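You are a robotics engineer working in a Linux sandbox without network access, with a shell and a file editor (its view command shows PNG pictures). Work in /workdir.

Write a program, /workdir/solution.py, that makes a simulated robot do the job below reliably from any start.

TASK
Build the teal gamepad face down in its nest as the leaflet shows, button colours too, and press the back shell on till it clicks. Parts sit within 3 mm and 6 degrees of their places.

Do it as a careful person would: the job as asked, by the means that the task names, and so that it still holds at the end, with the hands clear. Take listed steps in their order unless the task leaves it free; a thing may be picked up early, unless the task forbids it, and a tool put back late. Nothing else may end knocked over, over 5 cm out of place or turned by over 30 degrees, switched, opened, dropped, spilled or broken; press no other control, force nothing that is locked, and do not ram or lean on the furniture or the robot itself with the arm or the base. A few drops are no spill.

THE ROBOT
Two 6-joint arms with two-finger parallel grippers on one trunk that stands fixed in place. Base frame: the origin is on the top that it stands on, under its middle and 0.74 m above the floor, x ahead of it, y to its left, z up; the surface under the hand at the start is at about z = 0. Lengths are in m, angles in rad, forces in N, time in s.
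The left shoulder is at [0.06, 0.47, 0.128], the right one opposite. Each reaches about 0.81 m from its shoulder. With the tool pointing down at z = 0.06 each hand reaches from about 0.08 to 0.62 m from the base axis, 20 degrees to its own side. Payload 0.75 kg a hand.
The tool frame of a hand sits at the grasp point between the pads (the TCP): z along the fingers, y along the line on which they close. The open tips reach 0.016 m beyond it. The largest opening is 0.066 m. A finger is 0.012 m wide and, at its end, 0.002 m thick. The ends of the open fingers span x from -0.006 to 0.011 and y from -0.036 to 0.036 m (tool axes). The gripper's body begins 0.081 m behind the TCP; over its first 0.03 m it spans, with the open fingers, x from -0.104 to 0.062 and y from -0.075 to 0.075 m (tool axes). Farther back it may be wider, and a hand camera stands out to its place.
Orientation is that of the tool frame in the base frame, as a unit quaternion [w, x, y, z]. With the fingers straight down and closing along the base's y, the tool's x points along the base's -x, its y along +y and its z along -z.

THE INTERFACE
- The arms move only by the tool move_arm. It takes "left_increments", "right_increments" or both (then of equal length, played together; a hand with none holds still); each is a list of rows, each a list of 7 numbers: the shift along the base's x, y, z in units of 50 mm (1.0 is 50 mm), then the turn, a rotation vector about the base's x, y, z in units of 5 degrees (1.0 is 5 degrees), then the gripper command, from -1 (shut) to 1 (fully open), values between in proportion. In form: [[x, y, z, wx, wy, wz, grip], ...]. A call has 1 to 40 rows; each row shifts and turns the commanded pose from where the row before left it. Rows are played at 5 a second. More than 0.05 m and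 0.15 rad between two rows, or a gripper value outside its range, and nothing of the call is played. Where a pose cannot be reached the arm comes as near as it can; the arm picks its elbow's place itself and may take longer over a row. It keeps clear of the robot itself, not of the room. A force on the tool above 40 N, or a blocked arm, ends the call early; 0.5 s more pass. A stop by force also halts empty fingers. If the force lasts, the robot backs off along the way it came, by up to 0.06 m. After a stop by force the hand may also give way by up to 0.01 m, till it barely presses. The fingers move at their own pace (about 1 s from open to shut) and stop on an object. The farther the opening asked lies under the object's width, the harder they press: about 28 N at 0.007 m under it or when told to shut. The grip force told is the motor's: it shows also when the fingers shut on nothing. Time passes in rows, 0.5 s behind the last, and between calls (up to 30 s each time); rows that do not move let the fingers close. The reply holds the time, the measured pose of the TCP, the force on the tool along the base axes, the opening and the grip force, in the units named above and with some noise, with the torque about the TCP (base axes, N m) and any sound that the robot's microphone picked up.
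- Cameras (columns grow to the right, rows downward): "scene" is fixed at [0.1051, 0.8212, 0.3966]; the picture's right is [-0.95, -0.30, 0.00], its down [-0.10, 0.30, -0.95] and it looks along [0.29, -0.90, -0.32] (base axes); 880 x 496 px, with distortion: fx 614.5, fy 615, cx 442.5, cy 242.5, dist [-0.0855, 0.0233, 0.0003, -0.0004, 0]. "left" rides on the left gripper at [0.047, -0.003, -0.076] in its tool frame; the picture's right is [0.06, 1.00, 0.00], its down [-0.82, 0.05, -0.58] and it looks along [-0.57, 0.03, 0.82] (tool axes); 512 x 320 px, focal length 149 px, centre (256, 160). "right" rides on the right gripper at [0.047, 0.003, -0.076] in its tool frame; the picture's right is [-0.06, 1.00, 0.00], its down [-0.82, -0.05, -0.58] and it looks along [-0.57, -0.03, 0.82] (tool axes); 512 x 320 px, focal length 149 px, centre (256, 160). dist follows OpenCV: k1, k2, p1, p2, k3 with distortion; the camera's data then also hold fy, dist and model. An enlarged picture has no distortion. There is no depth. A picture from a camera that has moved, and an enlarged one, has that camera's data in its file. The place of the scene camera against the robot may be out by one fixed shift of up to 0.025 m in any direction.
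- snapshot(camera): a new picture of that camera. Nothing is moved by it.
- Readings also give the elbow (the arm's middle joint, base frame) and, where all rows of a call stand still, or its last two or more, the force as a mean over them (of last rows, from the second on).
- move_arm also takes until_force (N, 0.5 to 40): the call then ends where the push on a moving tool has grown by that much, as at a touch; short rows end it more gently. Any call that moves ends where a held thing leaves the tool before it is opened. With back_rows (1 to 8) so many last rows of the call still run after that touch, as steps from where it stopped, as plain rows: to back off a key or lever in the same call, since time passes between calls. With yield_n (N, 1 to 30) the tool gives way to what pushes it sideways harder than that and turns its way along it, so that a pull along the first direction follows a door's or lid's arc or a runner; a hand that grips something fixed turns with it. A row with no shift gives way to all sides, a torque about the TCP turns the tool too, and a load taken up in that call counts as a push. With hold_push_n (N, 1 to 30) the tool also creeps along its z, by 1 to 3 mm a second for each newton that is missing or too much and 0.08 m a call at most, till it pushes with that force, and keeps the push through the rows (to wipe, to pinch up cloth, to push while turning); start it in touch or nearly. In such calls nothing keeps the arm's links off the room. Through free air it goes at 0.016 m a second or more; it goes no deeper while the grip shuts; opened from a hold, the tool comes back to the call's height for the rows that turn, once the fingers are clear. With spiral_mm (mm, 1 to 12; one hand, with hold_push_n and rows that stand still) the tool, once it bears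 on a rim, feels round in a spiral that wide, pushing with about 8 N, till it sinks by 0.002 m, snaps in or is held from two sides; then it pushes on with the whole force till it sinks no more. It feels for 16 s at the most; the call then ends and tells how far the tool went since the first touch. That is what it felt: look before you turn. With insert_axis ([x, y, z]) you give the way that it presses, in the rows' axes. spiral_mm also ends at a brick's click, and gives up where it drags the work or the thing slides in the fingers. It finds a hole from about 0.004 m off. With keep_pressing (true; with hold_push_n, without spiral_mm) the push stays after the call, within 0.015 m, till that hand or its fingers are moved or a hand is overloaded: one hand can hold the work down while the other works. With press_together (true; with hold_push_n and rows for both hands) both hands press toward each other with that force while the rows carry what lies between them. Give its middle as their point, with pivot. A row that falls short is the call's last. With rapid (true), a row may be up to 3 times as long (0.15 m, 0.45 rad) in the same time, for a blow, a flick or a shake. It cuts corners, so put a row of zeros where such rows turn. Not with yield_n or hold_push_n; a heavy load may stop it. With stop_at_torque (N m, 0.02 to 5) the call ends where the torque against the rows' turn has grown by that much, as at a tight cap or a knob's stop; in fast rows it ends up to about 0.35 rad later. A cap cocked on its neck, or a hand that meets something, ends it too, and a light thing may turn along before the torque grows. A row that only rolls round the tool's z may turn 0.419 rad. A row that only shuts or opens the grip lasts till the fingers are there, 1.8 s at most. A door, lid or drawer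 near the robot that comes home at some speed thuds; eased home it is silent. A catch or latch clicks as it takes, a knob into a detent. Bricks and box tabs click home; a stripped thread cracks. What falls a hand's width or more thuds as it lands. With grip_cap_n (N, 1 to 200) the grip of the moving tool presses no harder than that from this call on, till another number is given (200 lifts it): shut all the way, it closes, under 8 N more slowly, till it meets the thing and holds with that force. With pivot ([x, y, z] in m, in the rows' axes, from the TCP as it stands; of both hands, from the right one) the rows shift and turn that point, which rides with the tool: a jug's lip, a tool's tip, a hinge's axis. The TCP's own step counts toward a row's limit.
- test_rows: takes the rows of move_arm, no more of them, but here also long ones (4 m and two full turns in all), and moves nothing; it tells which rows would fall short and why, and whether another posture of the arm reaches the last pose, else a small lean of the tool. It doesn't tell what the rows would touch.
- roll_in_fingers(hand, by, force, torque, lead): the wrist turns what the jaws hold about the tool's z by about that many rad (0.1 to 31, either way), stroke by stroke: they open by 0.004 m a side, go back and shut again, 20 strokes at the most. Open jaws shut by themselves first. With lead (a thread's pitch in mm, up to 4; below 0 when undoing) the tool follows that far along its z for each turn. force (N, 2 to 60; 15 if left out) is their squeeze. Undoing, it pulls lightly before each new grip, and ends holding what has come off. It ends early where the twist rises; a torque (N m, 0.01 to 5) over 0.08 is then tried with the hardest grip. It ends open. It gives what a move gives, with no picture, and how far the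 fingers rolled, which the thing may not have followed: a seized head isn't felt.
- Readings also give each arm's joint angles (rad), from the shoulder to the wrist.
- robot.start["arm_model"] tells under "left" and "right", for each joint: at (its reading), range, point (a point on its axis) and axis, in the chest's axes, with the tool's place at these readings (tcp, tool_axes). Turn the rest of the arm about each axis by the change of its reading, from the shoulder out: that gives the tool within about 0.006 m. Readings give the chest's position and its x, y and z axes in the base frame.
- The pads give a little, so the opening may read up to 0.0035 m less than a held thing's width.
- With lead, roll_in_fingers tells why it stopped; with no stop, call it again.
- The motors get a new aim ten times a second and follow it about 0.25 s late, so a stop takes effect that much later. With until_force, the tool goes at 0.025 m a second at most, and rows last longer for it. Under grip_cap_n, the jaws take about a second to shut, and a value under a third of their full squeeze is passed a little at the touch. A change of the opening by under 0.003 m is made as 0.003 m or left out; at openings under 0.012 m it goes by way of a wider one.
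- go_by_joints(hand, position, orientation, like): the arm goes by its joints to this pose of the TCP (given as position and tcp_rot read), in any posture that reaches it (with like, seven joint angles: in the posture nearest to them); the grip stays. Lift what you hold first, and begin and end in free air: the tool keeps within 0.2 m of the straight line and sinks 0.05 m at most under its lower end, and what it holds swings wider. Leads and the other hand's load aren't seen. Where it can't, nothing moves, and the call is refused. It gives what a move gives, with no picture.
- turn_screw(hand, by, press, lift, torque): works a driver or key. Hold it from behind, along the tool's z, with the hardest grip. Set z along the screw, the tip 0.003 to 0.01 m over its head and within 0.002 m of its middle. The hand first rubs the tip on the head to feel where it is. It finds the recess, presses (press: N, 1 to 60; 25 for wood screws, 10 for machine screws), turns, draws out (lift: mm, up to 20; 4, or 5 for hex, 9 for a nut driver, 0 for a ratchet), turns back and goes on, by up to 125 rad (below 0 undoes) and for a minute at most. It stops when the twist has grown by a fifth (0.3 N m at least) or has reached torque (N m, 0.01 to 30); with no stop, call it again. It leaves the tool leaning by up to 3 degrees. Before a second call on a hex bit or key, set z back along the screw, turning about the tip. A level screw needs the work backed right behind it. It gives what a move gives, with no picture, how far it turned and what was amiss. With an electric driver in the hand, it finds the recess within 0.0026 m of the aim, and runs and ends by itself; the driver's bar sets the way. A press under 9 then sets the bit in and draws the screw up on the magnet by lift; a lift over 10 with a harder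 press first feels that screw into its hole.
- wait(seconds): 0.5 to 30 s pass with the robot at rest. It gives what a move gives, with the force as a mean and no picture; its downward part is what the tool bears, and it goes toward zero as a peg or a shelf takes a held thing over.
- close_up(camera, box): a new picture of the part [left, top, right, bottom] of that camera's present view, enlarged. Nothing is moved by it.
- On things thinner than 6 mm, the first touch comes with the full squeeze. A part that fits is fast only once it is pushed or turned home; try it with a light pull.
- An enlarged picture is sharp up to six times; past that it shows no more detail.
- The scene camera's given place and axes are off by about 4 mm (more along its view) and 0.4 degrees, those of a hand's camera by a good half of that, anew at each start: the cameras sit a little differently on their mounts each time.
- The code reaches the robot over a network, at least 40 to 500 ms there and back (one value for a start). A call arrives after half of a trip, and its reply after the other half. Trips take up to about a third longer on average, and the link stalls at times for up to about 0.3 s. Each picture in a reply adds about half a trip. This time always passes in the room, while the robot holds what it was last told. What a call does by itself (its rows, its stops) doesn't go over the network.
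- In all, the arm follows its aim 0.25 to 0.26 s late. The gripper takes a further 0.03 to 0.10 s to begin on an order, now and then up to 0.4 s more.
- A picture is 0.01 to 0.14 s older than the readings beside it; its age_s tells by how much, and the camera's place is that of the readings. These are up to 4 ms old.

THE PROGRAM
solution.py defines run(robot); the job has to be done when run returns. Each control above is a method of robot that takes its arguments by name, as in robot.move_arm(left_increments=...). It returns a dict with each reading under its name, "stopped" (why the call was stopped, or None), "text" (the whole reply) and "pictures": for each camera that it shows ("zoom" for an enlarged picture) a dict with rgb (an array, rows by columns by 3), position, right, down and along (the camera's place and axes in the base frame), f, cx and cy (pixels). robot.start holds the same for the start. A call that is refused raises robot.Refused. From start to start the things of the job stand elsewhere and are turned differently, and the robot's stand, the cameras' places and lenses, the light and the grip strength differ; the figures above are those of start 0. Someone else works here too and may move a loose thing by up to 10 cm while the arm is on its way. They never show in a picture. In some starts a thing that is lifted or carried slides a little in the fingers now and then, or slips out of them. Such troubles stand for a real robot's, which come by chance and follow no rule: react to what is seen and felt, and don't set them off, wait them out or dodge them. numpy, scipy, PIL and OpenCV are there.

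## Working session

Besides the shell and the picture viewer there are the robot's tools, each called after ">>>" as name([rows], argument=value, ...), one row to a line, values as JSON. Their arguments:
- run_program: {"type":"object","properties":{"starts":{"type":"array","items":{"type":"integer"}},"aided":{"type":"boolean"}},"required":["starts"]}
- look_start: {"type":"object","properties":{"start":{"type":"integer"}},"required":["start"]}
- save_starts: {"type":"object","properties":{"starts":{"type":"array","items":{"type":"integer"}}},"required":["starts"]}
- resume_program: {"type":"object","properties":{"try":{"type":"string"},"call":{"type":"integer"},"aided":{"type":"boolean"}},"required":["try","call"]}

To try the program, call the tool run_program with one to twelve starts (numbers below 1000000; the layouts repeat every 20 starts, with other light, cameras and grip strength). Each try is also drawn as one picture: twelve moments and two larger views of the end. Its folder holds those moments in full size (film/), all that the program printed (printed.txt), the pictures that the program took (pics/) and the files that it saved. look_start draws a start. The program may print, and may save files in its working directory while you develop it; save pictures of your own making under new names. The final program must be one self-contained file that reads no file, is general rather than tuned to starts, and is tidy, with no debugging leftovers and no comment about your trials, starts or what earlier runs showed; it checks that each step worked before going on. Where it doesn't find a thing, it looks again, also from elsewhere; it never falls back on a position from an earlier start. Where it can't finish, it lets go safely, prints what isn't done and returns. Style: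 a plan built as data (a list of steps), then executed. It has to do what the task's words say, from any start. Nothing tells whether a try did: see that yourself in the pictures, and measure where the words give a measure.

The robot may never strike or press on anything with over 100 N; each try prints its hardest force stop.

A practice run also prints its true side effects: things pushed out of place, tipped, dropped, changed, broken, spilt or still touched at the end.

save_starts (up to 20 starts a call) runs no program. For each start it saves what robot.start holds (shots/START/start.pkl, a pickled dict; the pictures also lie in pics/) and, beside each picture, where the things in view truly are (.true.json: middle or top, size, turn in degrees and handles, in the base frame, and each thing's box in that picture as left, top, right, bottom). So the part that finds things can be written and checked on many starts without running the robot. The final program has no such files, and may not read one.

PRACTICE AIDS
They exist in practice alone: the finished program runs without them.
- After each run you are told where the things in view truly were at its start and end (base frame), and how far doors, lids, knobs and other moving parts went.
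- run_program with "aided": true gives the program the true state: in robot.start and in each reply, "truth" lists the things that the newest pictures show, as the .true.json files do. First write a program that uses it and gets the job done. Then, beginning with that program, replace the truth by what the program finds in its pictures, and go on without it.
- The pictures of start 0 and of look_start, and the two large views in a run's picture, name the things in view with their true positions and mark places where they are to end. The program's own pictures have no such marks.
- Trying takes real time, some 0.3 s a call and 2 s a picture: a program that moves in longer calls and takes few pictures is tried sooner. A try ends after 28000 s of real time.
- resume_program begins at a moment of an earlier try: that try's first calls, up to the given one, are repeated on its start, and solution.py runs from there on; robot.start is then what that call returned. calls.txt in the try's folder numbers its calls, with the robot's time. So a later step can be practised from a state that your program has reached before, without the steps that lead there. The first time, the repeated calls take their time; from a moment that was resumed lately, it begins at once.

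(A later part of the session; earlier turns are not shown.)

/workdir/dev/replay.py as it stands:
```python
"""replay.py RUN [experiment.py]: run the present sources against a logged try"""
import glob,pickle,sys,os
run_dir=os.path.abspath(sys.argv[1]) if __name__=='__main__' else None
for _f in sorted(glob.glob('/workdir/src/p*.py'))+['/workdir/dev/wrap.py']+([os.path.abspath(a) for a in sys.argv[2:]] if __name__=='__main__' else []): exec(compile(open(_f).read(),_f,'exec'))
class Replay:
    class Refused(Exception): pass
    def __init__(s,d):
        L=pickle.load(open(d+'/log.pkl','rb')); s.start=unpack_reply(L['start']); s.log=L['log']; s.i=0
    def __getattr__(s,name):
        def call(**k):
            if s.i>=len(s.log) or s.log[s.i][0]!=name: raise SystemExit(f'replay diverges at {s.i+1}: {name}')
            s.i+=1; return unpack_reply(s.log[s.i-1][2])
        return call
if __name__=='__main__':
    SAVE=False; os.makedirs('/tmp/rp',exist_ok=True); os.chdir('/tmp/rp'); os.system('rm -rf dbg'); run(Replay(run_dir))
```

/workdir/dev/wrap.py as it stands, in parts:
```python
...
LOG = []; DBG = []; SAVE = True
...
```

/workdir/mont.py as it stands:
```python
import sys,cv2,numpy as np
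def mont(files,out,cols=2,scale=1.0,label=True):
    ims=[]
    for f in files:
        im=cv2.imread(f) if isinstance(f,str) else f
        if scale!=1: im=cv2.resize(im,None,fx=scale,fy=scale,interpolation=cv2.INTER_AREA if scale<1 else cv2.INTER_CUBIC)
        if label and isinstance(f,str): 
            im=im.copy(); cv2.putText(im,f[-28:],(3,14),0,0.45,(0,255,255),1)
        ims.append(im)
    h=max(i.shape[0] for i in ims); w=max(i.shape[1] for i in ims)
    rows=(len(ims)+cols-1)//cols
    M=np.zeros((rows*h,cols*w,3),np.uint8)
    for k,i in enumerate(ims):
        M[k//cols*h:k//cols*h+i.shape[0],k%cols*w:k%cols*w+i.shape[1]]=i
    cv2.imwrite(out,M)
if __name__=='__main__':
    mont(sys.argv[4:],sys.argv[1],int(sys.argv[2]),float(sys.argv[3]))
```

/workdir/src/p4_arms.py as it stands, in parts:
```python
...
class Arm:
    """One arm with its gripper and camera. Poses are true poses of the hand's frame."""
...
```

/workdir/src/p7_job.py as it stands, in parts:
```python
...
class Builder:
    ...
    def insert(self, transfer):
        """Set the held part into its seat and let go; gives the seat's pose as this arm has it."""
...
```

>>> run_program(starts=[3,8])

```text
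start 3: the program ran to its end; ended at 782 s after 440 calls; force stops 1, the hardest at 44 N; side effects: pad front is still touched; pad cross is still touched; picture: runs/015_start3/film.png
truly, at the start (base frame, m): red pad button middle [0.371, -0.19, 0.013], turned -31.0 degrees; yellow pad button middle [0.396, -0.13, 0.013], turned 25.0 degrees; blue pad button middle [0.459, 0.043, 0.013], turned 94.0 degrees; green pad button middle [0.49, -0.156, 0.007], turned 103.0 degrees; direction cross middle [0.237, 0.15, 0.014], turned 66.0 degrees; contact pad middle [0.305, 0.14, 0.016], turned -90.0 degrees; contact pad middle [0.305, 0.2, 0.016], turned -90.0 degrees; main board middle [0.43, -0.235, 0.022], turned -90.0 degrees; flat battery middle [0.362, -0.254, 0.011], turned 74.0 degrees; upright rumble motor middle [0.445, -0.142, 0.017], turned -80.0 degrees; upright rumble motor middle [0.254, -0.279, 0.017], turned -17.0 degrees; teal back shell middle [0.416, 0.145, 0.015], turned -90.0 degrees; front shell middle [0.328, -0.05, 0.032], turned -90.0 degrees; grey work board middle [0.35, -0.05, 0.022], turned -90.0 degrees; teal gamepad leaflet middle [0.617, -0.057, 0.133], turned -90.0 degrees; blue jack plug middle [0.438, -0.476, 0.006], turned -90.0 degrees
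truly, at the end (base frame, m): red pad button middle [0.365, 0.002, 0.027], turned -56.0 degrees; yellow pad button middle [0.352, 0.014, 0.027], turned -33.0 degrees; blue pad button middle [0.339, 0.001, 0.027], turned 173.0 degrees; direction cross middle [0.353, -0.096, 0.035], turned 88.0 degrees; contact pad middle [0.307, 0.141, 0.016], turned -90.0 degrees; contact pad middle [0.307, 0.201, 0.016], turned -90.0 degrees; main board middle [0.432, -0.234, 0.022], turned -90.0 degrees; flat battery middle [0.363, -0.253, 0.011], turned 74.0 degrees; upright rumble motor middle [0.446, -0.141, 0.017], turned -81.0 degrees; teal back shell middle [0.418, 0.146, 0.015], turned -90.0 degrees; front shell middle [0.33, -0.047, 0.034], turned -89.0 degrees; grey work board middle [0.352, -0.049, 0.022], turned -90.0 degrees; yellow cloth middle [0.299, 0.501, 0.023], its own corners [[0.298, 0.508, 0.001], [0.269, 0.407, 0.001], [0.282, 0.477, 0.06], [0.32, 0.619, 0.001]], 22% lying open; teal gamepad leaflet middle [0.617, -0.057, 0.133], turned -90.0 degrees; blue jack plug middle [0.438, -0.476, 0.006], turned -90.0 degrees; yellow jack plug middle [0.466, -0.494, 0.006], turned -90.0 degrees
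t the tool; the commanded pose is now the measured one
Trying again: the left arm was stopped: stopped in row 9 (left hand): the held thing left the tool; the commanded pose is now the measured one.
[380 670s] located [250.  -23.1   5.1] tilt 0.9 yaw 7.8 s0.75
[380 670s] plan right final c3.0 w30 o42.0 pick az 16 lean 1 put az -171 lean -0
[384 681s]   track q0.87 n126 [-0.1 -1.2 -1.9 -1.1 -0.8 -0.1]
[388 687s]   down [-0.6 -0.7  0.5 -0.2  0.1 -0.1]
[390 689s]   grip 28.6
[392 691s]   track q0.73 n150 [ 0.7 -0.1 -0.5 -0.4 -1.2 -2.2]
[395 697s]   track q1.00 n149 [ 2.3  0.7  0.3 -0.6  0.2 -0.1]
[396 697s]   track q0.68 n151 [ 0.1 -0.1 -0.  -0.3 -0.1  2.2]
[401 711s]   down [-0.5  0.6 -0.7 -0.   0.1  0. ]
[404 716s]   sink False [ 3.4  4.5  1.6  1.1 -1.4  0.3]
[408 722s]   track q0.67 n143 [-0.9 -0.7  4.3  2.   2.8  1.8]
[413 733s]   down [ 0.6 -0.4 -0.3  0.   0.3 -0.2]
[416 738s]   sink False [ 4.4  1.2  3.5  1.7 -1.2  0.3]
[420 743s]   track q0.77 n143 [-0.6  0.3  1.3  2.5  2.2 -0.8]
[425 753s]   down [ 0.2 -0.1  0.4 -0.1 -0.1 -0.1]
[428 758s]   sink False [ 3.8  3.1  5.7  1.6 -1.5  0.6]
[432 763s]   track q0.68 n147 [-0.3  0.1  0.2  0.4  1.4 -0.6]
[437 776s]   down [-0.4  0.1 -1.1 -0.   0.1  0.2]
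[440 782s] STOPPED stopped in row 6 (right hand): the force on the tool passed its limit at 44 N (the readings are from after the stop); the commanded pose is now the measured one
Trying again: the right arm was stopped: stopped in row 6 (right hand): the force on the tool passed its limit at 44 N (the readings are from after the stop); the commanded pose is now the measured one.
Traceback (most recent call last):
  File "solution.py", line 1777, in run
    try: globals().get('experiment', _run)(ROBOT)
         ~~~~~~~~~~~~~~~~~~~~~~~~~~~~~~~~~^^^^^^^
  File "solution.py", line 1712, in run
    getattr(builder, action)(*arguments)
    ~~~~~~~~~~~~~~~~~~~~~~~~^^^^^^^^^^^^
  File "solution.py", line 1790, in g
    r = f(*a, **k)
  File "solution.py", line 1689, in install
    self.clear_hands()
    ~~~~~~~~~~~~~~~~^^
  File "solution.py", line 1678, in clear_hands
    self.set_down(load)
    ~~~~~~~~~~~~~^^^^^^
  File "solution.py", line 1650, in set_down
    self.travel(arm, raised(transfer.target @ inv(transfer.held), 25), exact=True)
                            ~~~~~~~~~~~~~~~~^~~~~~~~~~~~~~~~~~~~
ValueError: matmul: Input operand 0 does not have enough dimensions (has 0, gufunc core with signature (n?,k),(k,m?)->(n?,m?) requires 1)
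[440 782s] real 1055 cpu 105

start 8: the program ran to its end; ended at 924 s after 578 calls; force stops 0; side effects: none; picture: runs/015_start8/film.png
truly, at the start (base frame, m): red pad button middle [0.409, -0.056, 0.013], turned 170.0 degrees; yellow pad button middle [0.373, 0.078, 0.013], turned 110.0 degrees; blue pad button middle [0.407, 0.007, 0.013], turned -83.0 degrees; green pad button middle [0.491, 0.167, 0.007], turned -16.0 degrees; direction cross middle [0.247, 0.091, 0.014], turned 101.0 degrees; contact pad middle [0.305, 0.19, 0.016], turned -90.0 degrees; contact pad middle [0.305, 0.25, 0.016], turned -90.0 degrees; main board middle [0.457, -0.164, 0.022], turned -58.0 degrees; flat battery middle [0.345, -0.215, 0.011], turned -90.0 degrees; upright rumble motor middle [0.454, -0.015, 0.017], turned 96.0 degrees; upright rumble motor middle [0.177, -0.038, 0.011], turned -99.0 degrees; teal back shell middle [0.416, 0.195, 0.015], turned -90.0 degrees; front shell middle [0.328, 0.0, 0.032], turned -90.0 degrees; grey work board middle [0.35, 0.0, 0.022], turned -90.0 degrees; teal gamepad leaflet middle [0.615, 0.0, 0.133], turned -90.0 degrees
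truly, at the end (base frame, m): red pad button middle [0.365, 0.048, 0.025], turned -9.0 degrees; yellow pad button middle [0.352, 0.061, 0.025], turned 17.0 degrees; blue pad button middle [0.339, 0.048, 0.025], turned -80.0 degrees; direction cross middle [0.352, -0.048, 0.026], turned 90.0 degrees; contact pad middle [0.351, -0.047, 0.033], turned 134.0 degrees; contact pad middle [0.352, 0.049, 0.033], turned -89.0 degrees; main board middle [0.346, 0.001, 0.026], turned -90.0 degrees; flat battery middle [0.342, 0.001, 0.042], turned -90.0 degrees; teal back shell middle [0.33, 0.0, 0.045], turned -90.0 degrees; front shell middle [0.329, 0.0, 0.032], turned -90.0 degrees; grey work board middle [0.351, 0.0, 0.022], turned -90.0 degrees; teal gamepad leaflet middle [0.615, 0.0, 0.133], turned -90.0 degrees; blue patch lead middle [0.303, -0.528, 0.002]; yellow patch lead middle [0.328, -0.528, 0.002]; blue jack plug middle [0.438, -0.426, 0.006], turned -90.0 degrees; white patch lead middle [0.354, -0.528, 0.002]
n [ 0.3 -0.3 -0.2 -0.1  0.   0.1]
[442 733s]   grip 20.6
[446 739s]   track q1.00 n158 [ 0.4 -0.1 -0.6 -0.1  0.5  0. ]
[449 742s]   track q0.84 n203 [-0.1  0.4  0.4  0.4 -0.   0.4]
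[452 746s]   down [-1.3 -1.7 -0.4 -0.5  0.3 -0. ]
[454 749s]   sink True [-0.1 -0.7  0.  -0.1 -0.  -0.3]
[458 754s]   track q0.87 n207 [ 0.5 -0.3  0.7  0.2  0.2 -0.7]
[458 754s] ===== main board
[460 757s] located [ 454.5 -169.5   29.4] tilt 1.1 yaw 32.8 s0.82
[460 757s] plan right final c0.9 w34.6 o46.6 pick az 123 lean -1 put az 89 lean -0
[462 760s]   track q0.93 n255 [ 0.9  0.   0.4 -0.1 -0.4 -0.1]
[468 768s]   down [ 0.3  0.4 -0.3  0.1 -0.1  0.3]
[470 770s]   grip 33.9
[474 776s]   track q1.00 n104 [ 0.3  0.2 -0.3 -0.2  0.3 -0.1]
[477 780s]   track q0.78 n222 [ 0.4 -0.2 -0.2  0.   0.3  1.8]
[482 786s]   down [ 0.8 -0.9 -1.1 -0.1  0.1  0. ]
[484 789s]   sink True [ 0.   0.4 -0.8 -0.1  0.3 -0. ]
[488 794s]   track q0.92 n240 [ 0.1  0.5 -0.6  0.1 -1.  -0.7]
[488 794s] ===== battery
[490 797s] located [ 340.7 -220.     6.4] tilt 0.4 yaw 179.2 s0.87
[490 797s] plan right final c0.7 w30 o42.0 pick az 89 lean 0 put az 89 lean -0
[493 801s]   track q0.95 n132 [ 1.  -0.2  0.9 -0.9  0.5 -0. ]
[497 807s]   down [-0.4  0.8 -0.4  0.1 -0.2 -0.1]
[498 808s]   grip 0.0
Trying again: the fingers missed the battery.
[522 843s] located [ 244.8 -223.2    7. ] tilt 2.0 yaw -2.2 s0.79
[522 843s] plan right final c0.7 w30 o42.0 pick az 88 lean 2 put az 89 lean -0
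[525 847s]   track q0.94 n132 [ 0.2  0.1  0.8 -0.6 -1.6 -0.3]
[529 853s]   down [ 0.1  0.   0.6  0.  -0.2  0.1]
[531 855s]   grip 28.7
[535 863s]   track q1.00 n118 [ 0.2  0.2  0.  -0.   0.2 -0.1]
[537 865s]   track q0.71 n142 [-0.1  0.1 -0.3  0.  -0.1  0.1]
[542 871s]   down [ 1.   0.5 -0.1  0.3 -0.2 -0. ]
[544 874s]   sink True [ 0.2 -0.1  0.5  0.3 -0.1 -0.1]
[548 878s]   track q0.95 n132 [ 0.4 -0.4  2.  -1.7  0.  -0. ]
[548 878s] ===== back shell
[551 885s] located [442.9 189.7   5.4] tilt 1.0 yaw -0.7 s0.88
[551 885s] plan left final c5.8 w58.3 o66.0 pick az -91 lean 1 put az -91 lean -0
[554 890s]   track q0.81 n172 [-0.3 -0.5 -0.3  0.1 -0.2 -0. ]
[559 897s]   down [-0.1  0.4 -0.6  0.1 -0.1  0.2]
[561 900s]   grip 57.0
[565 907s]   track q0.94 n89 [ 1.1  0.   0.  -0.1  0.2 -0. ]
[567 909s]   track q0.82 n153 [ 0.1  0.5  0.3 -0.   0.5 -0.3]
[572 915s]   down [-0.4  0.9 -0.7  0.3  0.1  0.1]
[574 918s]   sink True [ 0.6 -0.4 -0.3 -0.5 -0.1  0.1]
[578 923s]   track q0.78 n167 [ 0.8 -0.6  1.5  0.8  0.6  0.3]
[578 923s] real 1129 cpu 111
```

```bash
cd /workdir; cat runs/015_start8/printed.txt | cut -c1-220 | head -130
```

```text
[32 56s] shell [350.9  -4.2   0. ] tilt 0.0 yaw -0.8
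The leaflet shows: {'far': 'red', 'left': 'yellow', 'near': 'blue', 'right': 'green'}
[61 130s] survey red button:0.98 yellow button:0.81 green button:0.71 blue button:0.98 cross:0.79 left pad:0.90 left motor:0.84 right pad:0.82 right motor:0.87 main board:0.84 battery:0.96 back shell:0.88
[61 130s] ===== red button
[63 141s] located [407.9 -59.8   3.6] tilt 0.6 yaw 6.7 s0.88
[63 141s] plan right final c2.6 w14 o26.0 pick az 0 lean 9 put az -172 lean 10
[67 151s]   track q0.88 n64 [ 1.2 -1.  -0.3 -1.  -6.4 -0.1]
[73 160s]   down [-1.3 -1.1 -4.5 -0.1  0.   0.1]
[75 162s]   grip 12.6
[79 173s]   track q0.83 n136 [ 1.1  1.   1.1 -0.1  0.5 -0.4]
[80 173s]   track q0.71 n72 [ 0.   0.   1.  -0.2  0.4 -0.1]
[88 183s]   down [-0.9 -1.2 -3.9  0.1 -0.1  0.2]
[90 186s]   sink True [-2.3 -0.6  0.1  0.7 -0.4 -0.3]
[94 190s]   track q1.00 n48 [-1.4 -0.2 -2.  -1.8  2.1  4. ]
[94 190s] ===== yellow button
[96 195s] located [375.7  71.4   4.1] tilt 1.2 yaw -1.5 s0.78
[96 195s] plan left RELAY [270.   0.   6.] c1.4 w14 o26.0 pick az 53 lean 5 put az -66 lean 5
[100 206s]   track q0.83 n59 [-0.5  3.1  0.   2.1 -1.8  0.8]
[104 211s]   down [-0.2  2.2  0.2  0.2  0.1  0.3]
[106 213s]   grip 12.6
[110 222s]   track q0.77 n73 [-1.3  1.6  1.2  2.4  4.3 -0.4]
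[117 232s]   down [ 0.1 -1.2 -0.4 -0.2  0.  -0.3]
[118 233s]   sink True [ 0.6 -0.8 -0.7 -0.2  0.  -0.3]
[122 239s] located [270.5   0.4   4.3] tilt 0.3 yaw -17.7 s0.88
[122 239s] plan right final c4.1 w14 o26.0 pick az 64 lean -20 put az 96 lean -20
[126 250s]   track q0.93 n93 [-0.2 -2.5 -0.1  0.1  0.7 -0.5]
[131 256s]   down [ 0.1  0.6 -0.1 -0.1  0.1  0.4]
[133 259s]   grip 12.6
[137 265s]   track q0.75 n169 [-0.3 -1.1 -0.1 -0.6  0.7 -1. ]
[138 265s]   track q0.74 n76 [ 0.2  0.1 -2.2 -0.2 -1.1  1.7]
[142 271s]   down [ 0.8 -0.   0.2  0.2 -0.3  0.2]
[143 272s]   sink True [-1.7 -0.3 -1.7 -0.1 -0.1 -0. ]
[147 278s]   track q0.95 n44 [-0.8  0.2 -1.1 -0.   0.6 -1.6]
[147 278s] ===== blue button
[149 280s] located [407.2   0.4   4.4] tilt 0.6 yaw -1.0 s0.87
[149 280s] plan right final c1.5 w14 o26.0 pick az 29 lean -9 put az 29 lean -10
[152 285s]   track q0.82 n86 [-1.7  0.9 -0.4 -0.3 -0.2  0.1]
[157 292s]   down [-1.2 -1.1 -4.4 -0.3  0.2  0.1]
[159 295s]   grip 12.6
[163 300s]   track q1.00 n286 [-0.8 -0.5  0.  -0.9  0.7 -0.3]
[164 300s]   track q0.69 n83 [ 0.  -0.   0.1 -0.2  0.1 -0.5]
[167 304s]   down [-0.8 -0.3  0.7  0.   0.2  0. ]
[169 307s]   sink True [-0.2  0.6  1.1  0.3 -0.   0.2]
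[174 313s]   track q0.92 n50 [ 0.4  0.9 -0.4  0.9 -0.8 -1.3]
[174 313s] ===== green button
[177 324s] located [493.9 161.9  -1.5] tilt 2.3 yaw 5.8 s0.97
[177 324s] plan left RELAY [240.  30.   6.] c1.2 w14 o26.0 pick az 173 lean 2 put az -74 lean -0
[181 339s]   track q0.81 n81 [-0.5 -1.3  0.3 -2.6  1.2  1.5]
[186 345s]   down [-0.2 -0.7 -0.4  0.1 -0.  -0.4]
[188 348s]   grip 12.6
[192 357s]   track q0.82 n65 [-0.2  1.1 -0.5  0.9  0.  -0. ]
[197 364s]   down [-0.3  0.3 -1.7  0.1  0.1 -0.1]
[198 365s]   sink True [-0.2  0.   0.6 -0.   0.  -0.1]
[202 370s] located [239.4  30.6   4.6] tilt 0.4 yaw 1.3 s0.87
[202 370s] plan left final c5.4 w14 o26.0 pick az -68 lean 5 put az -85 lean 5
[205 376s]   track q0.92 n78 [-0.1 -0.7 -0.2  0.9  0.6 -0.6]
[209 381s]   down [-0.7 -0.4  0.5  0.2 -0.  -0.2]
[211 384s]   grip 12.6
[215 389s]   track q0.98 n181 [ 0.4  0.3  0.2 -0.2  0.1 -0.1]
[216 389s]   track q0.77 n55 [ 0.  -1.7 -1.7 -4.   0.5 -1. ]
[219 394s]   down [-0.1  0.6 -1.1  0.3  0.2  0.2]
[221 397s]   sink True [ 0.6 -0.7 -1.4  0.1  0.1  0.1]
[227 404s]   track q1.00 n48 [-0.2 -0.6 -1.5  0.1 -0.5  2. ]
[227 404s] ===== cross
[233 414s] located [248.1  88.9   4.7] tilt 2.8 yaw 6.4 s0.75
[233 414s] plan left RELAY [240.  30.   6.] c0.4 w30 o42.0 pick az -62 lean 3 put az -54 lean -0
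[236 423s]   track q0.89 n124 [ 0.9 -1.3 -0.3 -2.8 -1.5  0.5]
[239 428s]   down [-0.4  0.5  0.4  0.1  0.2  0. ]
[241 430s]   grip 28.3
[245 435s]   track q0.76 n143 [ 0.3 -0.2 -0.6 -0.7 -0.3  2.3]
[249 441s]   down [ 0.2  0.7 -0.4  0.1  0.  -0.1]
[250 442s]   sink True [ 0.1  0.8 -0.4  0.1  0.  -0.1]
[254 448s] located [239.2  32.2   5.4] tilt 0.4 yaw 7.7 s0.76
[254 448s] plan right final c5.2 w30 o42.0 pick az 66 lean -0 put az 57 lean -0
[258 458s]   track q0.70 n126 [ 0.4 -1.  -1.8  0.5 -0.  -0.1]
[265 466s]   down [ 0.4  0.2  0.2  0.  -0.1 -0.1]
[267 469s]   grip 28.3
[269 471s]   track q0.75 n149 [ 0.1 -0.4 -0.2 -0.3 -0.8  3.4]
Trying again: the cross can't be seated as it is held.
[272 475s]   track q0.80 n150 [-0.  -0.   0.   0.1  0.1 -1.9]
[277 482s]   down [-0.5  0.1  0.   0.1 -0.  -0.1]
[278 483s]   sink True [ 0.  -0.6 -1.5 -0.1  0.1 -0.1]
[284 491s] located [240.7 -30.6   6.1] tilt 1.2 yaw 0.1 s0.68
[284 491s] plan right final c5.2 w30 o42.0 pick az 58 lean -1 put az 57 lean -0
[287 496s]   track q0.90 n127 [-0.6 -0.1 -1.8 -0.7  1.4 -0.1]
[292 502s]   down [ 0.2 -1.   0.2  0.1  0.1 -0.1]
[294 504s]   grip 28.3
[296 506s]   track q0.74 n147 [ 0.1 -0.  -0.5  0.1 -0.5  1.8]
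[299 511s]   track q1.00 n173 [-0.3  0.1  0.6 -0.3  0.3 -0. ]
[300 511s]   track q0.71 n148 [-0.1 -0.1  0.1 -0.3  0.4 -0.9]
[304 518s]   down [-0.9 -0.4  0.4 -0.1  0.1 -0.2]
[307 522s]   sink False [ 2.2  2.2  3.2  1.5 -0.8 -0.1]
[311 527s]   track q0.70 n150 [-1.1  0.   2.1  1.7  3.3 -0.3]
[316 535s]   down [-0.2 -0.1  0.2  0.   0.2 -0.1]
[317 536s]   sink True [-0.1  0.   0.   0.4  0.1 -0.1]
[322 542s]   track q0.97 n112 [ 0.4 -0.1 -1.6  1.2  0.4 -1.9]
[322 542s] ===== left pad
[325 548s] located [309.3 246.6  14.3] tilt 0.2 yaw 0.6 s0.90
[325 548s] plan left final c2.3 w35 o47.0 pick az -46 lean -0 put az -62 lean -0
[328 552s]   track q0.92 n123 [ 0.2 -0.3 -0.   0.1  0.3  0. ]
[332 557s]   down [ 0.6  0.6 -0.1  0.  -0.   0.2]
[334 560s]   grip 33.3
[338 568s]   track q0.99 n135 [0.5 0.6 0.4 0.7 0.1 0. ]
[340 570s]   track q0.62 n110 [ 0.3 -0.1 -0.4 -0.4 -0.6 -0. ]
[344 575s]   down [-0.   0.8 -1.4  0.4  0.1 -0. ]
[345 576s]   sink True [ 0.5 -0.1  0.5  0.2  0.1  0.1]
[349 580s]   track q0.84 n120 [ 0.2 -0.2 -0.2 -0.6  0.3  0.7]
[349 580s] ===== right pad
[351 583s] located [308.5 186.5  13.6] tilt 0.4 yaw -0.3 s0.89
[351 583s] plan left final c3.9 w35 o47.0 pick az -46 lean 10 put az 179 lean 10
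[354 588s]   track q0.97 n117 [ 0.3 -0.6 -0.1 -0.5 -0.6 -0.2]
[358 593s]   down [-0.7  1.  -1.9  0.3  0.1  0.1]
[360 595s]   grip 33.6
[364 605s]   track q0.97 n126 [-0.3  1.  -0.1  0.6  0.9 -0.1]
[365 605s]   track q0.78 n108 [ 0.1 -0.2 -0.2 -0.8  0.7  0.3]
[369 610s]   down [ 0.   0.6  0.7  0.2  0.2 -0.3]
[370 612s]   sink True [ 0.2  0.1  0.4  0.1 -0.  -0.2]
[374 617s]   track q0.95 n106 [-1.1  1.  -0.   0.3  1.4 -0.5]
[374 617s] ===== left motor
[376 622s] located [454.  -19.6   3.9] tilt 0.8 yaw -175.3 s0.81
[376 622s] plan right RELAY [255.  15.   6.] c1.5 w22 o34.0 pick az -99 lean 9 put az 75 lean 10
[380 635s]   track q0.71 n248 [-0.1 -0.1  0.7 -1.4 -0.5  0.7]
[389 646s]   down [-0.   0.  -0.9  0.3  0.2 -0. ]
[391 648s]   grip 20.6
[395 659s]   track q0.69 n238 [ 0.1  0.1 -0.4 -1.  -0.   0.2]
[397 662s]   down [ 1.  -1.3  0.2  0.  -0.1  0. ]
[398 664s]   sink True [ 0.3 -1.8 -0.3 -0.   0.1 -0.2]
[402 670s] located [256.1  12.9   5. ] tilt 1.1 yaw -1.8 s0.81
[402 670s] plan left final c0.5 w22 o34.0 pick az -63 lean 1 put az -62 lean -0
[406 680s]   track q0.73 n241 [-0.   0.8  0.2 -1.6 -0.3  0.6]
```

View /workdir/runs/015_start8/film.png

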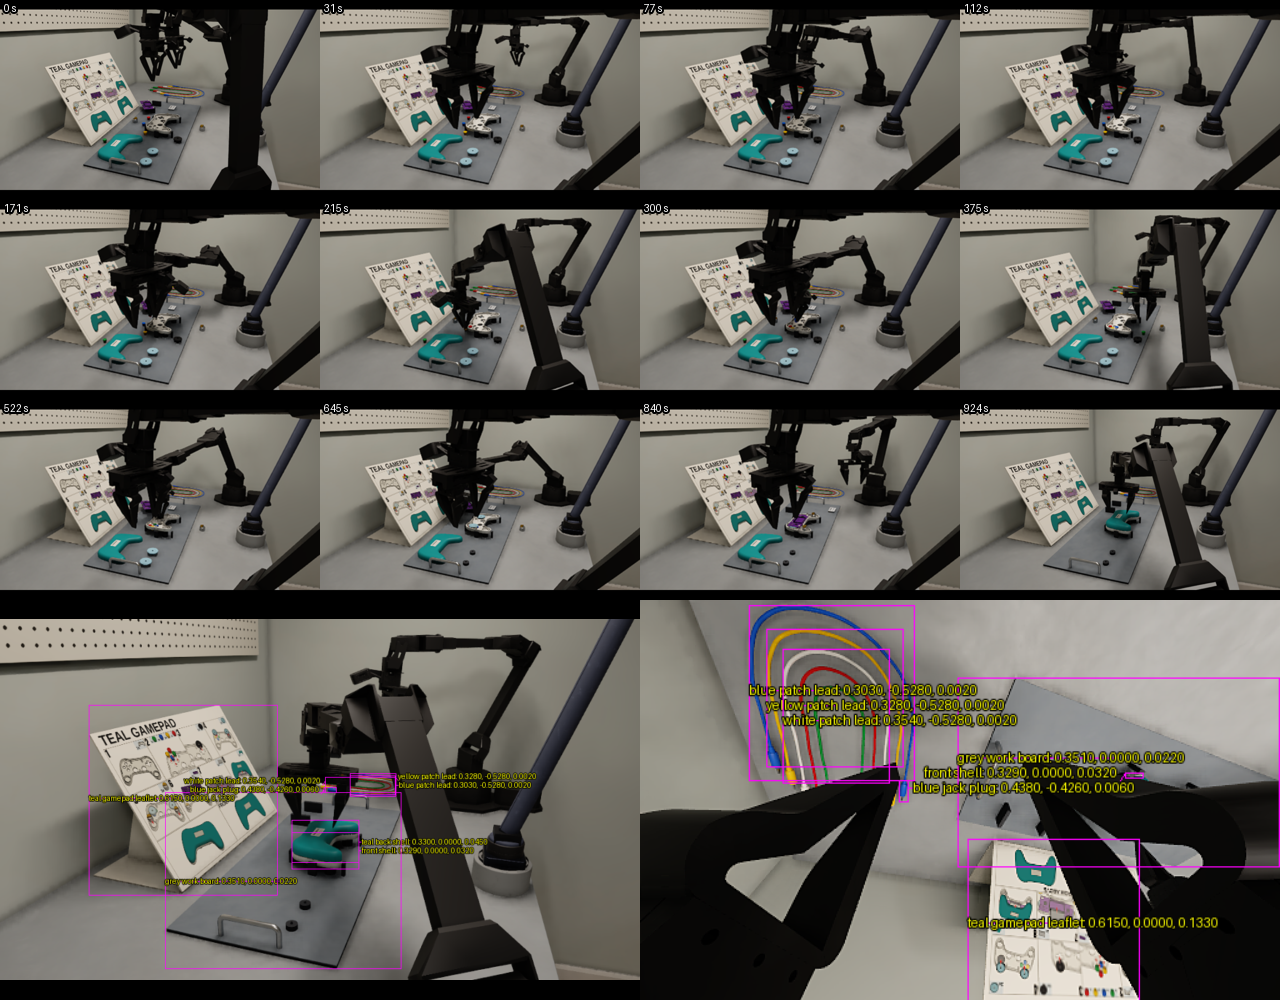

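```bash
cd /workdir; cat runs/015_start3/printed.txt | cut -c1-200 | head -112
```

```text
[32 58s] shell [346.9 -47.3   0. ] tilt 0.0 yaw 0.1
The leaflet shows: {'far': 'red', 'left': 'yellow', 'near': 'blue', 'right': 'green'}
[67 165s] survey red button:0.95 yellow button:0.98 green button:0.75 blue button:0.85 cross:0.72 left pad:0.95 left motor:0.86 right pad:0.94 right motor:0.85 main board:0.84 battery:0.96 back shell:
[67 165s] ===== red button
[70 173s] located [ 367.  -188.2    6. ] tilt 0.5 yaw 6.3 s0.88
[70 173s] plan right final c2.0 w14 o26.0 pick az 32 lean -10 put az 11 lean -10
[73 178s]   track q0.93 n86 [-0.1  0.5 -0.6 -0.6  0.8 -0.7]
[77 183s]   down [-0.9 -0.4 -0.3 -0.2  0.3 -0.3]
[79 186s]   grip 12.6
[83 192s]   track q1.00 n329 [-0.1 -0.4 -0.5 -0.1 -0.1  0. ]
[84 192s]   track q0.71 n71 [ 0.6  0.3  0.1  1.1  0.5 -1.9]
[88 198s]   down [-0.9 -0.2 -2.4 -0.   0.   0.2]
[90 201s]   sink True [ 0.   0.1 -1.7  0.2 -0.2  0.2]
[94 206s]   track q1.00 n48 [ 0.3 -0.  -0.5 -0.3 -0.4  0.2]
[94 206s] ===== yellow button
[96 210s] located [ 391.6 -126.8    4.5] tilt 0.8 yaw 3.1 s0.93
[96 210s] plan right final c3.9 w14 o26.0 pick az -29 lean -6 put az -92 lean -5
[99 214s]   track q0.96 n84 [-0.2 -0.7  0.7  0.1  1.   0.8]
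[103 220s]   down [ 0.1 -0.4 -1.2 -0.4  0.3  0.2]
[105 223s]   grip 12.6
[109 231s]   track q0.98 n167 [-0.7 -0.6 -0.3 -0.6 -0.1 -0. ]
[110 231s]   track q0.80 n66 [-0.1 -0.4 -2.1  1.2  0.4  0.4]
[113 236s]   down [-0.8 -0.6 -0.9 -0.3  0.2 -0. ]
[114 237s]   sink True [ 0.8  0.6  0.7 -0.1 -0.2 -0. ]
[118 242s]   track q1.00 n48 [ 0.3 -0.6 -0.7 -1.2 -0.4  1.4]
[118 242s] ===== blue button
[120 248s] located [452.8  44.5   5.1] tilt 0.1 yaw -8.0 s0.89
[120 248s] plan left final c1.3 w14 o26.0 pick az -41 lean -5 put az 27 lean -5
[124 259s]   track q0.95 n85 [1.3 2.3 0.6 0.7 0.7 1.2]
[128 265s]   down [ 0.2  0.6 -1.4 -0.1  0.   0.1]
[130 268s]   grip 12.6
[134 275s]   track q0.99 n284 [-0.3  0.3  0.   0.2 -0.1  0. ]
[135 275s]   track q0.45 n71 [-1.7 -0.6 -2.3 -3.7  8.8 -0.5]
[140 284s]   down [ 0.1 -0.2  0.  -0.  -0.2 -0.1]
[141 286s]   sink True [ 1.5  0.6 -0.5  0.1 -0.2 -0.1]
[145 291s]   track q0.90 n69 [ 0.2 -0.   0.   0.3 -0.5  0.6]
[145 291s] ===== green button
[148 302s] located [ 484.9 -153.2   -1.3] tilt 2.1 yaw -6.2 s0.98
[148 302s] plan right RELAY [240. -45.   6.] c1.1 w14 o26.0 pick az 179 lean -2 put az 65 lean -0
[152 317s]   track q0.74 n77 [-0.2  0.9 -0.9  1.8  1.2 -0.2]
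[156 322s]   down [ 1.2  0.8 -0.3  0.3 -0.3 -0.1]
[158 325s]   grip 12.6
[162 335s]   track q0.71 n66 [-1.  -1.9  0.4 -2.1  2.  -0.4]
[167 342s]   down [ 0.1  0.7 -1.6 -0.2  0.  -0.1]
[168 344s]   sink True [ 0.1  0.3  0.  -0.2  0.  -0.1]
[172 350s] located [238.9 -45.2   5.8] tilt 0.9 yaw 3.1 s0.82
[172 350s] plan right final c8.2 w14 o26.0 pick az 69 lean 25 put az -69 lean 25
[175 356s]   track q1.00 n55 [ 0.8  1.5 -2.1 -0.5 -0.   0.2]
[179 362s]   down [ 0.1 -0.5 -0.5  0.1 -0.1 -0. ]
[181 365s]   grip 12.6
[185 375s]   track q1.00 n101 [-0.5 -1.  -0.3 -0.3  0.1 -0.2]
[186 375s]   track q0.77 n34 [-0.3  0.7  0.2  0.1  0.1 -0. ]
[190 381s]   down [-0.   0.1  0.5  0.2 -0.1  0.1]
[193 386s]   sink False [ 1.9  2.3  2.1  1.7 -0.7  0.1]
[197 391s]   track q0.78 n34 [ 0.   0.1  0.   0.6  0.3 -0.1]
[201 396s]   down [ 1.4 -0.5  0.   0.1 -0.  -0.2]
[204 401s]   sink True [ 2.3  3.6  1.2  1.9 -0.8  0.1]
[209 408s]   track q0.92 n40 [ 0.9 -1.7  2.1  1.6  1.4  0.1]
Trying again: the green button does not sit right.
[211 411s] located [345.7 -13.8  22.6] tilt 3.8 yaw 1.3 s0.68
[211 411s] plan left final c5.8 w14 o26.0 pick az -59 lean -4 put az -90 lean -0
[214 420s]   track q0.82 n68 [ 3.1 -0.8 -5.6  2.   0.5  0.6]
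Trying again: something is in the way of the left hand.
[229 439s] located [345.6  -9.   23. ] tilt 2.3 yaw -3.7 s0.65
[229 439s] plan left final c5.9 w14 o26.0 pick az -78 lean -2 put az -89 lean -0
[232 444s]   track q0.86 n68 [ 1.6 -2.2 -6.   0.6  0.7 -3.9]
Trying again: something is in the way of the left hand.
[247 464s] located [347.1  -9.1  22.4] tilt 1.9 yaw -2.4 s0.73
[247 464s] plan left final c6.1 w14 o26.0 pick az -49 lean -5 put az -92 lean -5
[249 468s]   track q0.82 n69 [ 1.1 -2.8 -6.6  0.  -0.3 -1.1]
Trying again: something is in the way of the left hand.
[264 486s] located [346.  -10.5  21.1] tilt 1.6 yaw -6.7 s0.76
[264 486s] plan right final c6.0 w14 o26.0 pick az 100 lean 2 put az 92 lean -0
[267 495s]   track q0.93 n61 [ 1.4 -1.5 -5.8  0.9  0.9 -1.2]
Trying again: something is in the way of the right hand.
[284 518s] located [347.5 -11.1  22.5] tilt 5.6 yaw -21.1 s0.92
[284 518s] plan right final c6.8 w14 o26.0 pick az -42 lean -6 put az 99 lean -10
[286 527s]   track q0.98 n48 [ 0.6 -0.7 -8.2 -2.3 -5.5  1. ]
Trying again: something is in the way of the right hand.
[301 546s] located [347.4 -12.1  24. ] tilt 24.2 yaw 14.9 s0.67
[301 546s] plan right final c7.1 w14 o26.0 pick az 121 lean 19 put az 95 lean -5
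[304 555s]   track q1.00 n59 [ 1.3  0.8 -7.4 18.7 10.1 -3.9]
[314 572s]   down [ 0.5  0.   0.1  0.  -0.3  0.2]
[316 575s]   grip 12.6
[321 582s]   track q0.98 n138 [ 1.5  0.6 -0.3 -0.4  0.1 -0. ]
[322 582s]   track q0.78 n65 [ 0.1 -1.3 -0.9 -0.4  0.1 -0.3]
[327 589s]   down [-0.5  0.7  0.3  0.1 -0.1  0.1]
[330 594s]   sink False [ 2.4  4.7  3.6  2.2 -0.9 -0.3]
[334 598s]   track q0.65 n71 [-0.3 -1.2  1.8 -3.9  1.7 -2.4]
[340 608s]   down [ 1.2  0.4 -0.2 -0.  -0.  -0.2]
[343 612s]   sink False [ 4.2  6.7  3.5  2.1 -1.4 -0.1]
[347 617s]   track q0.69 n84 [-0.8 -1.5  1.3 -6.8  3.5 -6.9]
[352 626s]   down [-1.2 -0.6 -1.  -0.2  0.4  0.1]
[354 629s]   sink True [1.4 0.  0.7 0.  0.2 0. ]
[359 635s]   track q0.98 n50 [ 0.3  1.1 -0.3  0.4  1.  -2.6]
[359 635s] ===== cross
[362 643s] located [234.1 153.7   5.8] tilt 0.5 yaw 4.1 s0.68
[362 643s] plan left RELAY [255. -30.   6.] c0.4 w30 o42.0 pick az -65 lean 0 put az -69 lean -0
[365 646s]   track q0.94 n125 [-0.2 -0.8 -0.2 -0.5  0.1 -1. ]
[370 654s]   down [-0.4  0.4 -0.5  0.3 -0.1 -0.4]
[372 656s]   grip 28.6
[374 661s] STOPPED stopped in row 9 (left hand): the held thing left the tool; the commanded pose is now the measured one
Trying again: the left arm was stopped: stopped in row 9 (left hand): the held thing left the tool; the commanded pose is now the measured one.
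[380 670s] located [250.  -23.1   5.1] tilt 0.9 yaw 7.8 s0.75
[380 670s] plan right final c3.0 w30 o42.0 pick az 16 lean 1 put az -171 lean -0
[384 681s]   track q0.87 n126 [-0.1 -1.2 -1.9 -1.1 -0.8 -0.1]
[388 687s]   down [-0.6 -0.7  0.5 -0.2  0.1 -0.1]
[390 689s]   grip 28.6
[392 691s]   track q0.73 n150 [ 0.7 -0.1 -0.5 -0.4 -1.2 -2.2]
[395 697s]   track q1.00 n149 [ 2.3  0.7  0.3 -0.6  0.2 -0.1]
[396 697s]   track q0.68 n151 [ 0.1 -0.1 -0.  -0.3 -0.1  2.2]
[401 711s]   down [-0.5  0.6 -0.7 -0.   0.1  0. ]
```

```bash
cd /workdir; rm -f v/a.png; D=runs/015_start3/dbg; python3 mont.py v/a.png 3 1 $D/0392_0.jpg $D/0395_0.jpg $D/0396_0.jpg $D/0408_0.jpg $D/0420_0.jpg $D/0432_0.jpg $D/0186_0.jpg $D/0209_0.jpg $D/0135_0.jpg; ls runs/015_start3; sed -n 396,408p runs/015_start3/calls.txt | cut -c1-250
```

```text
calls.txt
dbg
film
film.png
log.pkl
pics
printed.txt
solution.py
396 697.6 s close_up
397 705.6 s move_arm
398 707.0 s move_arm
399 708.4 s move_arm
400 709.5 s move_arm
401 710.7 s move_arm
402 712.2 s move_arm
403 714.1 s move_arm
404 715.7 s move_arm
405 718.2 s move_arm
406 720.9 s move_arm
407 722.3 s move_arm
408 722.5 s close_up
```

View /workdir/v/a.png

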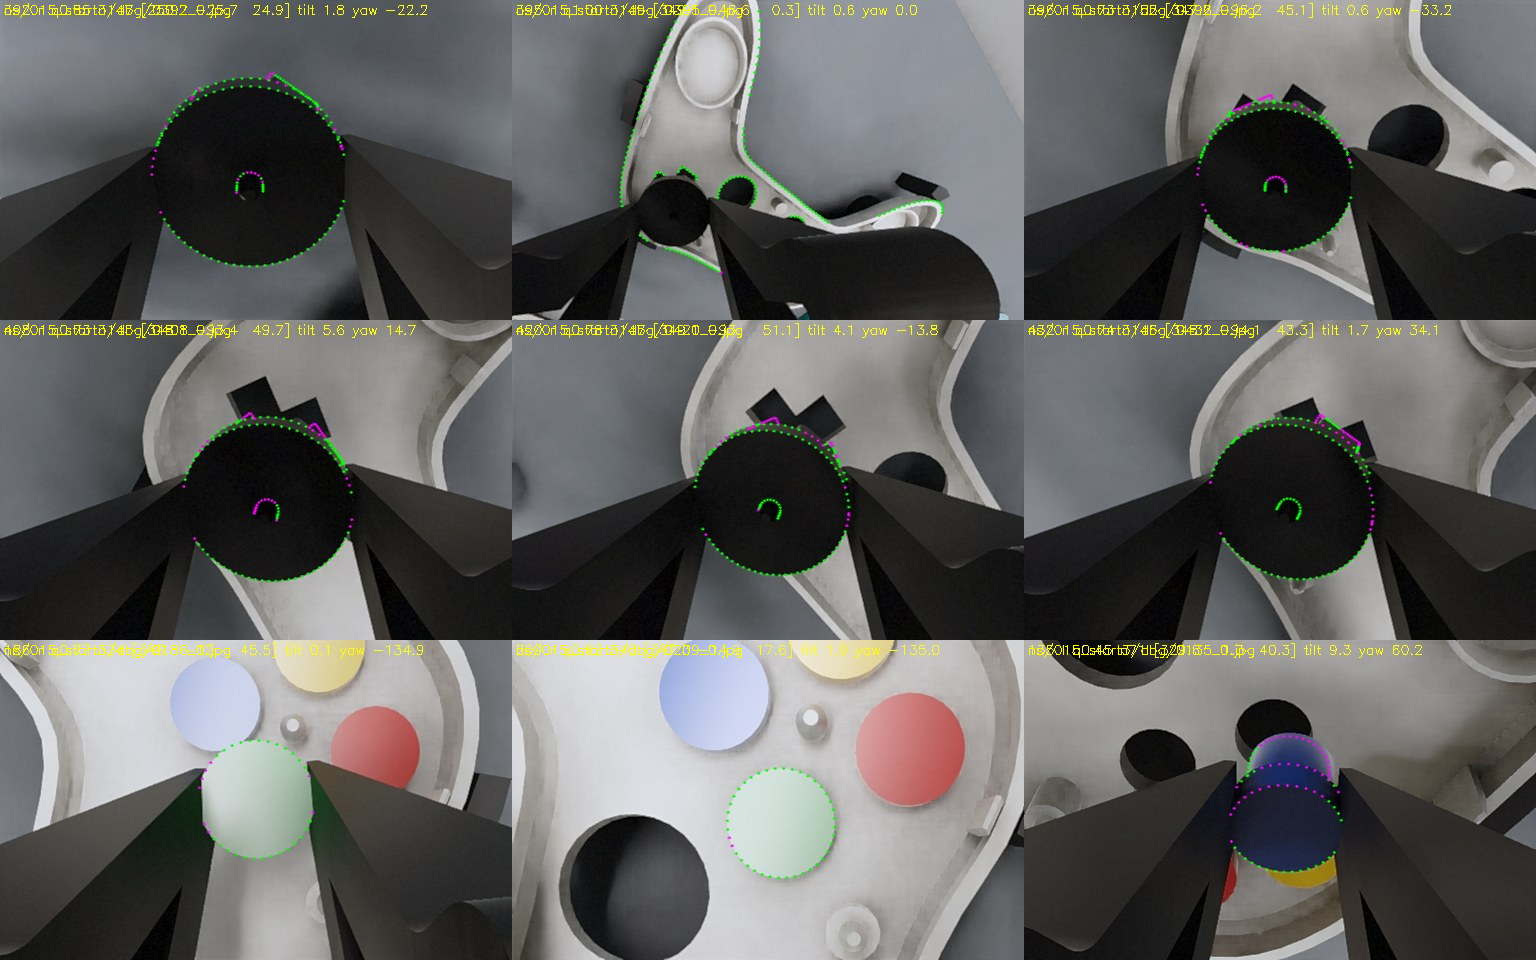

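```bash
cd /workdir; cat dev/lv.py; cat > /tmp/c.py <<'E'
import pickle,cv2,numpy as np,sys
sys.path.insert(0,'/workdir')
from mont import mont
def P(run,call):
    L=pickle.load(open(f'/workdir/runs/{run}/log.pkl','rb'))['log']
    return cv2.imdecode(L[call-1][2]['pictures']['zoom']['rgb'],1)[...,::-1]
ims=[]
for run,c in [('015_start3',392),('015_start8',245),('015_start8',269),('015_start8',296),('015_start3',365),('015_start3',384)]:
    im=P(run,c); im=(255*np.clip(im/140,0,1)**.6).astype(np.uint8)
    ims.append(np.ascontiguousarray(im))
cv2.imwrite('/workdir/v/a.png',np.vstack([np.hstack(ims[:3]),np.hstack(ims[3:])]))
E
rm -f v/a.png; python3 /tmp/c.py
```

```text
from replay import *
sys.path.insert(0,'/workdir')
from mont import mont
def load_views(run):
    L=pickle.load(open(run+'/log.pkl','rb'))['log']; K=pickle.load(open(run+'/keep.pkl','rb')); out=[]
    for tag,c,cam,hand,op,bal in K['keep']:
        v=View(unpack_reply(L[c-1][2])['pictures']['zoom'],cam,np.ones(3) if isinstance(bal,str) else bal,[(fingers_model(round(op)).solids,hand)]); v.tag=tag; v.n=c; out.append(v)
    load_views.K=K
    return out,K['shell']
def pic(run,c): return unpack_reply(pickle.load(open(run+'/log.pkl','rb'))['log'][c-1][2])['pictures']['zoom']['rgb'][...,::-1].copy()
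```

View /workdir/v/a.png

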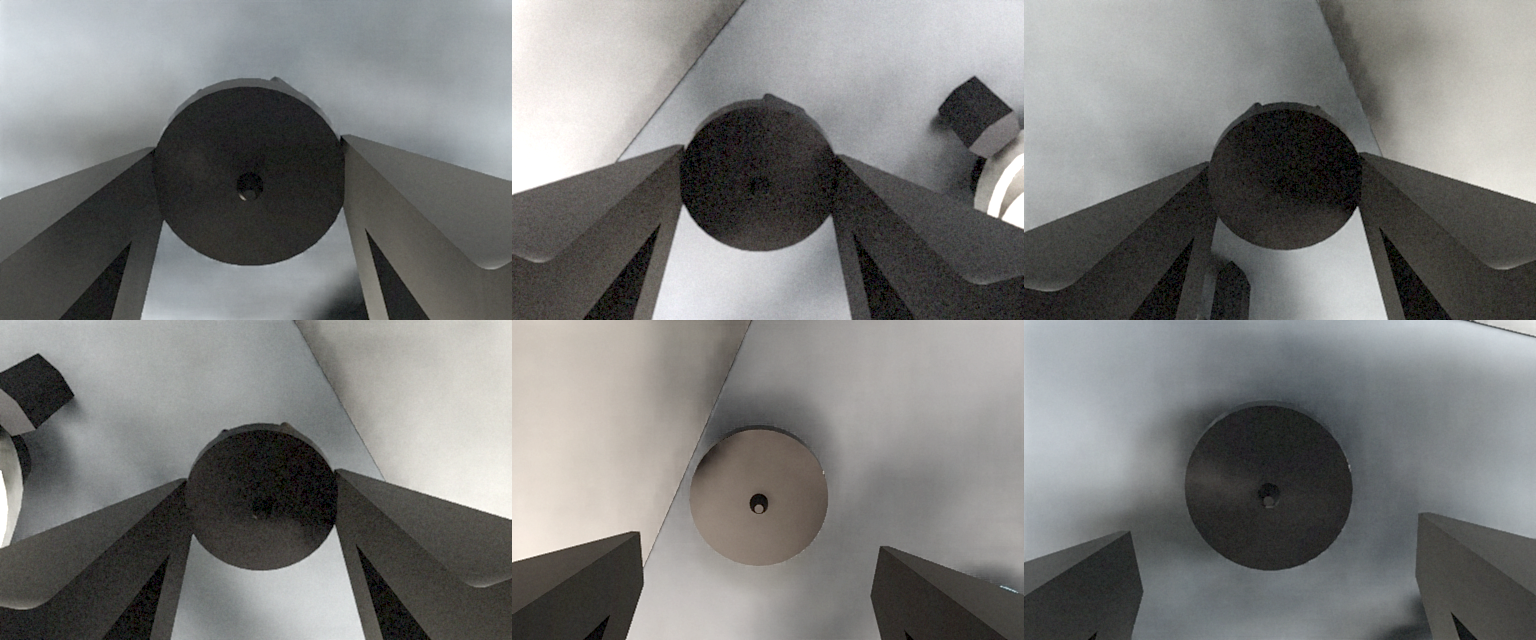

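```bash
cd /workdir; cat > dev/j4.py <<'E'
from replay import *
import sys
REC=[]
_play=Arm.play
def play(s,aims,*a,**k):
    a0,q0=s.aim.copy(),s.angles.copy(); p0=s.pose
    r=_play(s,aims,*a,**k)
    REC.append(dict(call=len(LOG),side=s.side,a0=a0,q0=q0,a1=s.aim.copy(),q1=s.angles.copy(),aims=np.array(aims),p0=p0,p1=s.pose,f=np.array(s.reply[f'{s.side}_wrist_force']),load=bool(s.load),stop=s.reply['stopped'],t=s.reply['time_s']))
    return r
Arm.play=play
import replay
SAVE=False; os.makedirs('/tmp/rp',exist_ok=True); d=os.path.abspath(sys.argv[1]); os.chdir('/tmp/rp')
replay.SAVE=False
try: replay.run(Replay(d))
except SystemExit as e: print(e)
pickle.dump(REC,open(d+'/rec.pkl','wb'))
E
cd dev; (python3 j4.py ../runs/015_start8 | tail -2 &  python3 j4.py ../runs/015_start3 | tail -2; wait)
```

```text
ValueError: matmul: Input operand 0 does not have enough dimensions (has 0, gufunc core with signature (n?,k),(k,m?)->(n?,m?) requires 1)
[440 782s] real 106 cpu 106
[578 923s]   track q0.78 n167 [ 0.8 -0.6  1.5  0.8  0.6  0.3]
[578 923s] real 110 cpu 110
```

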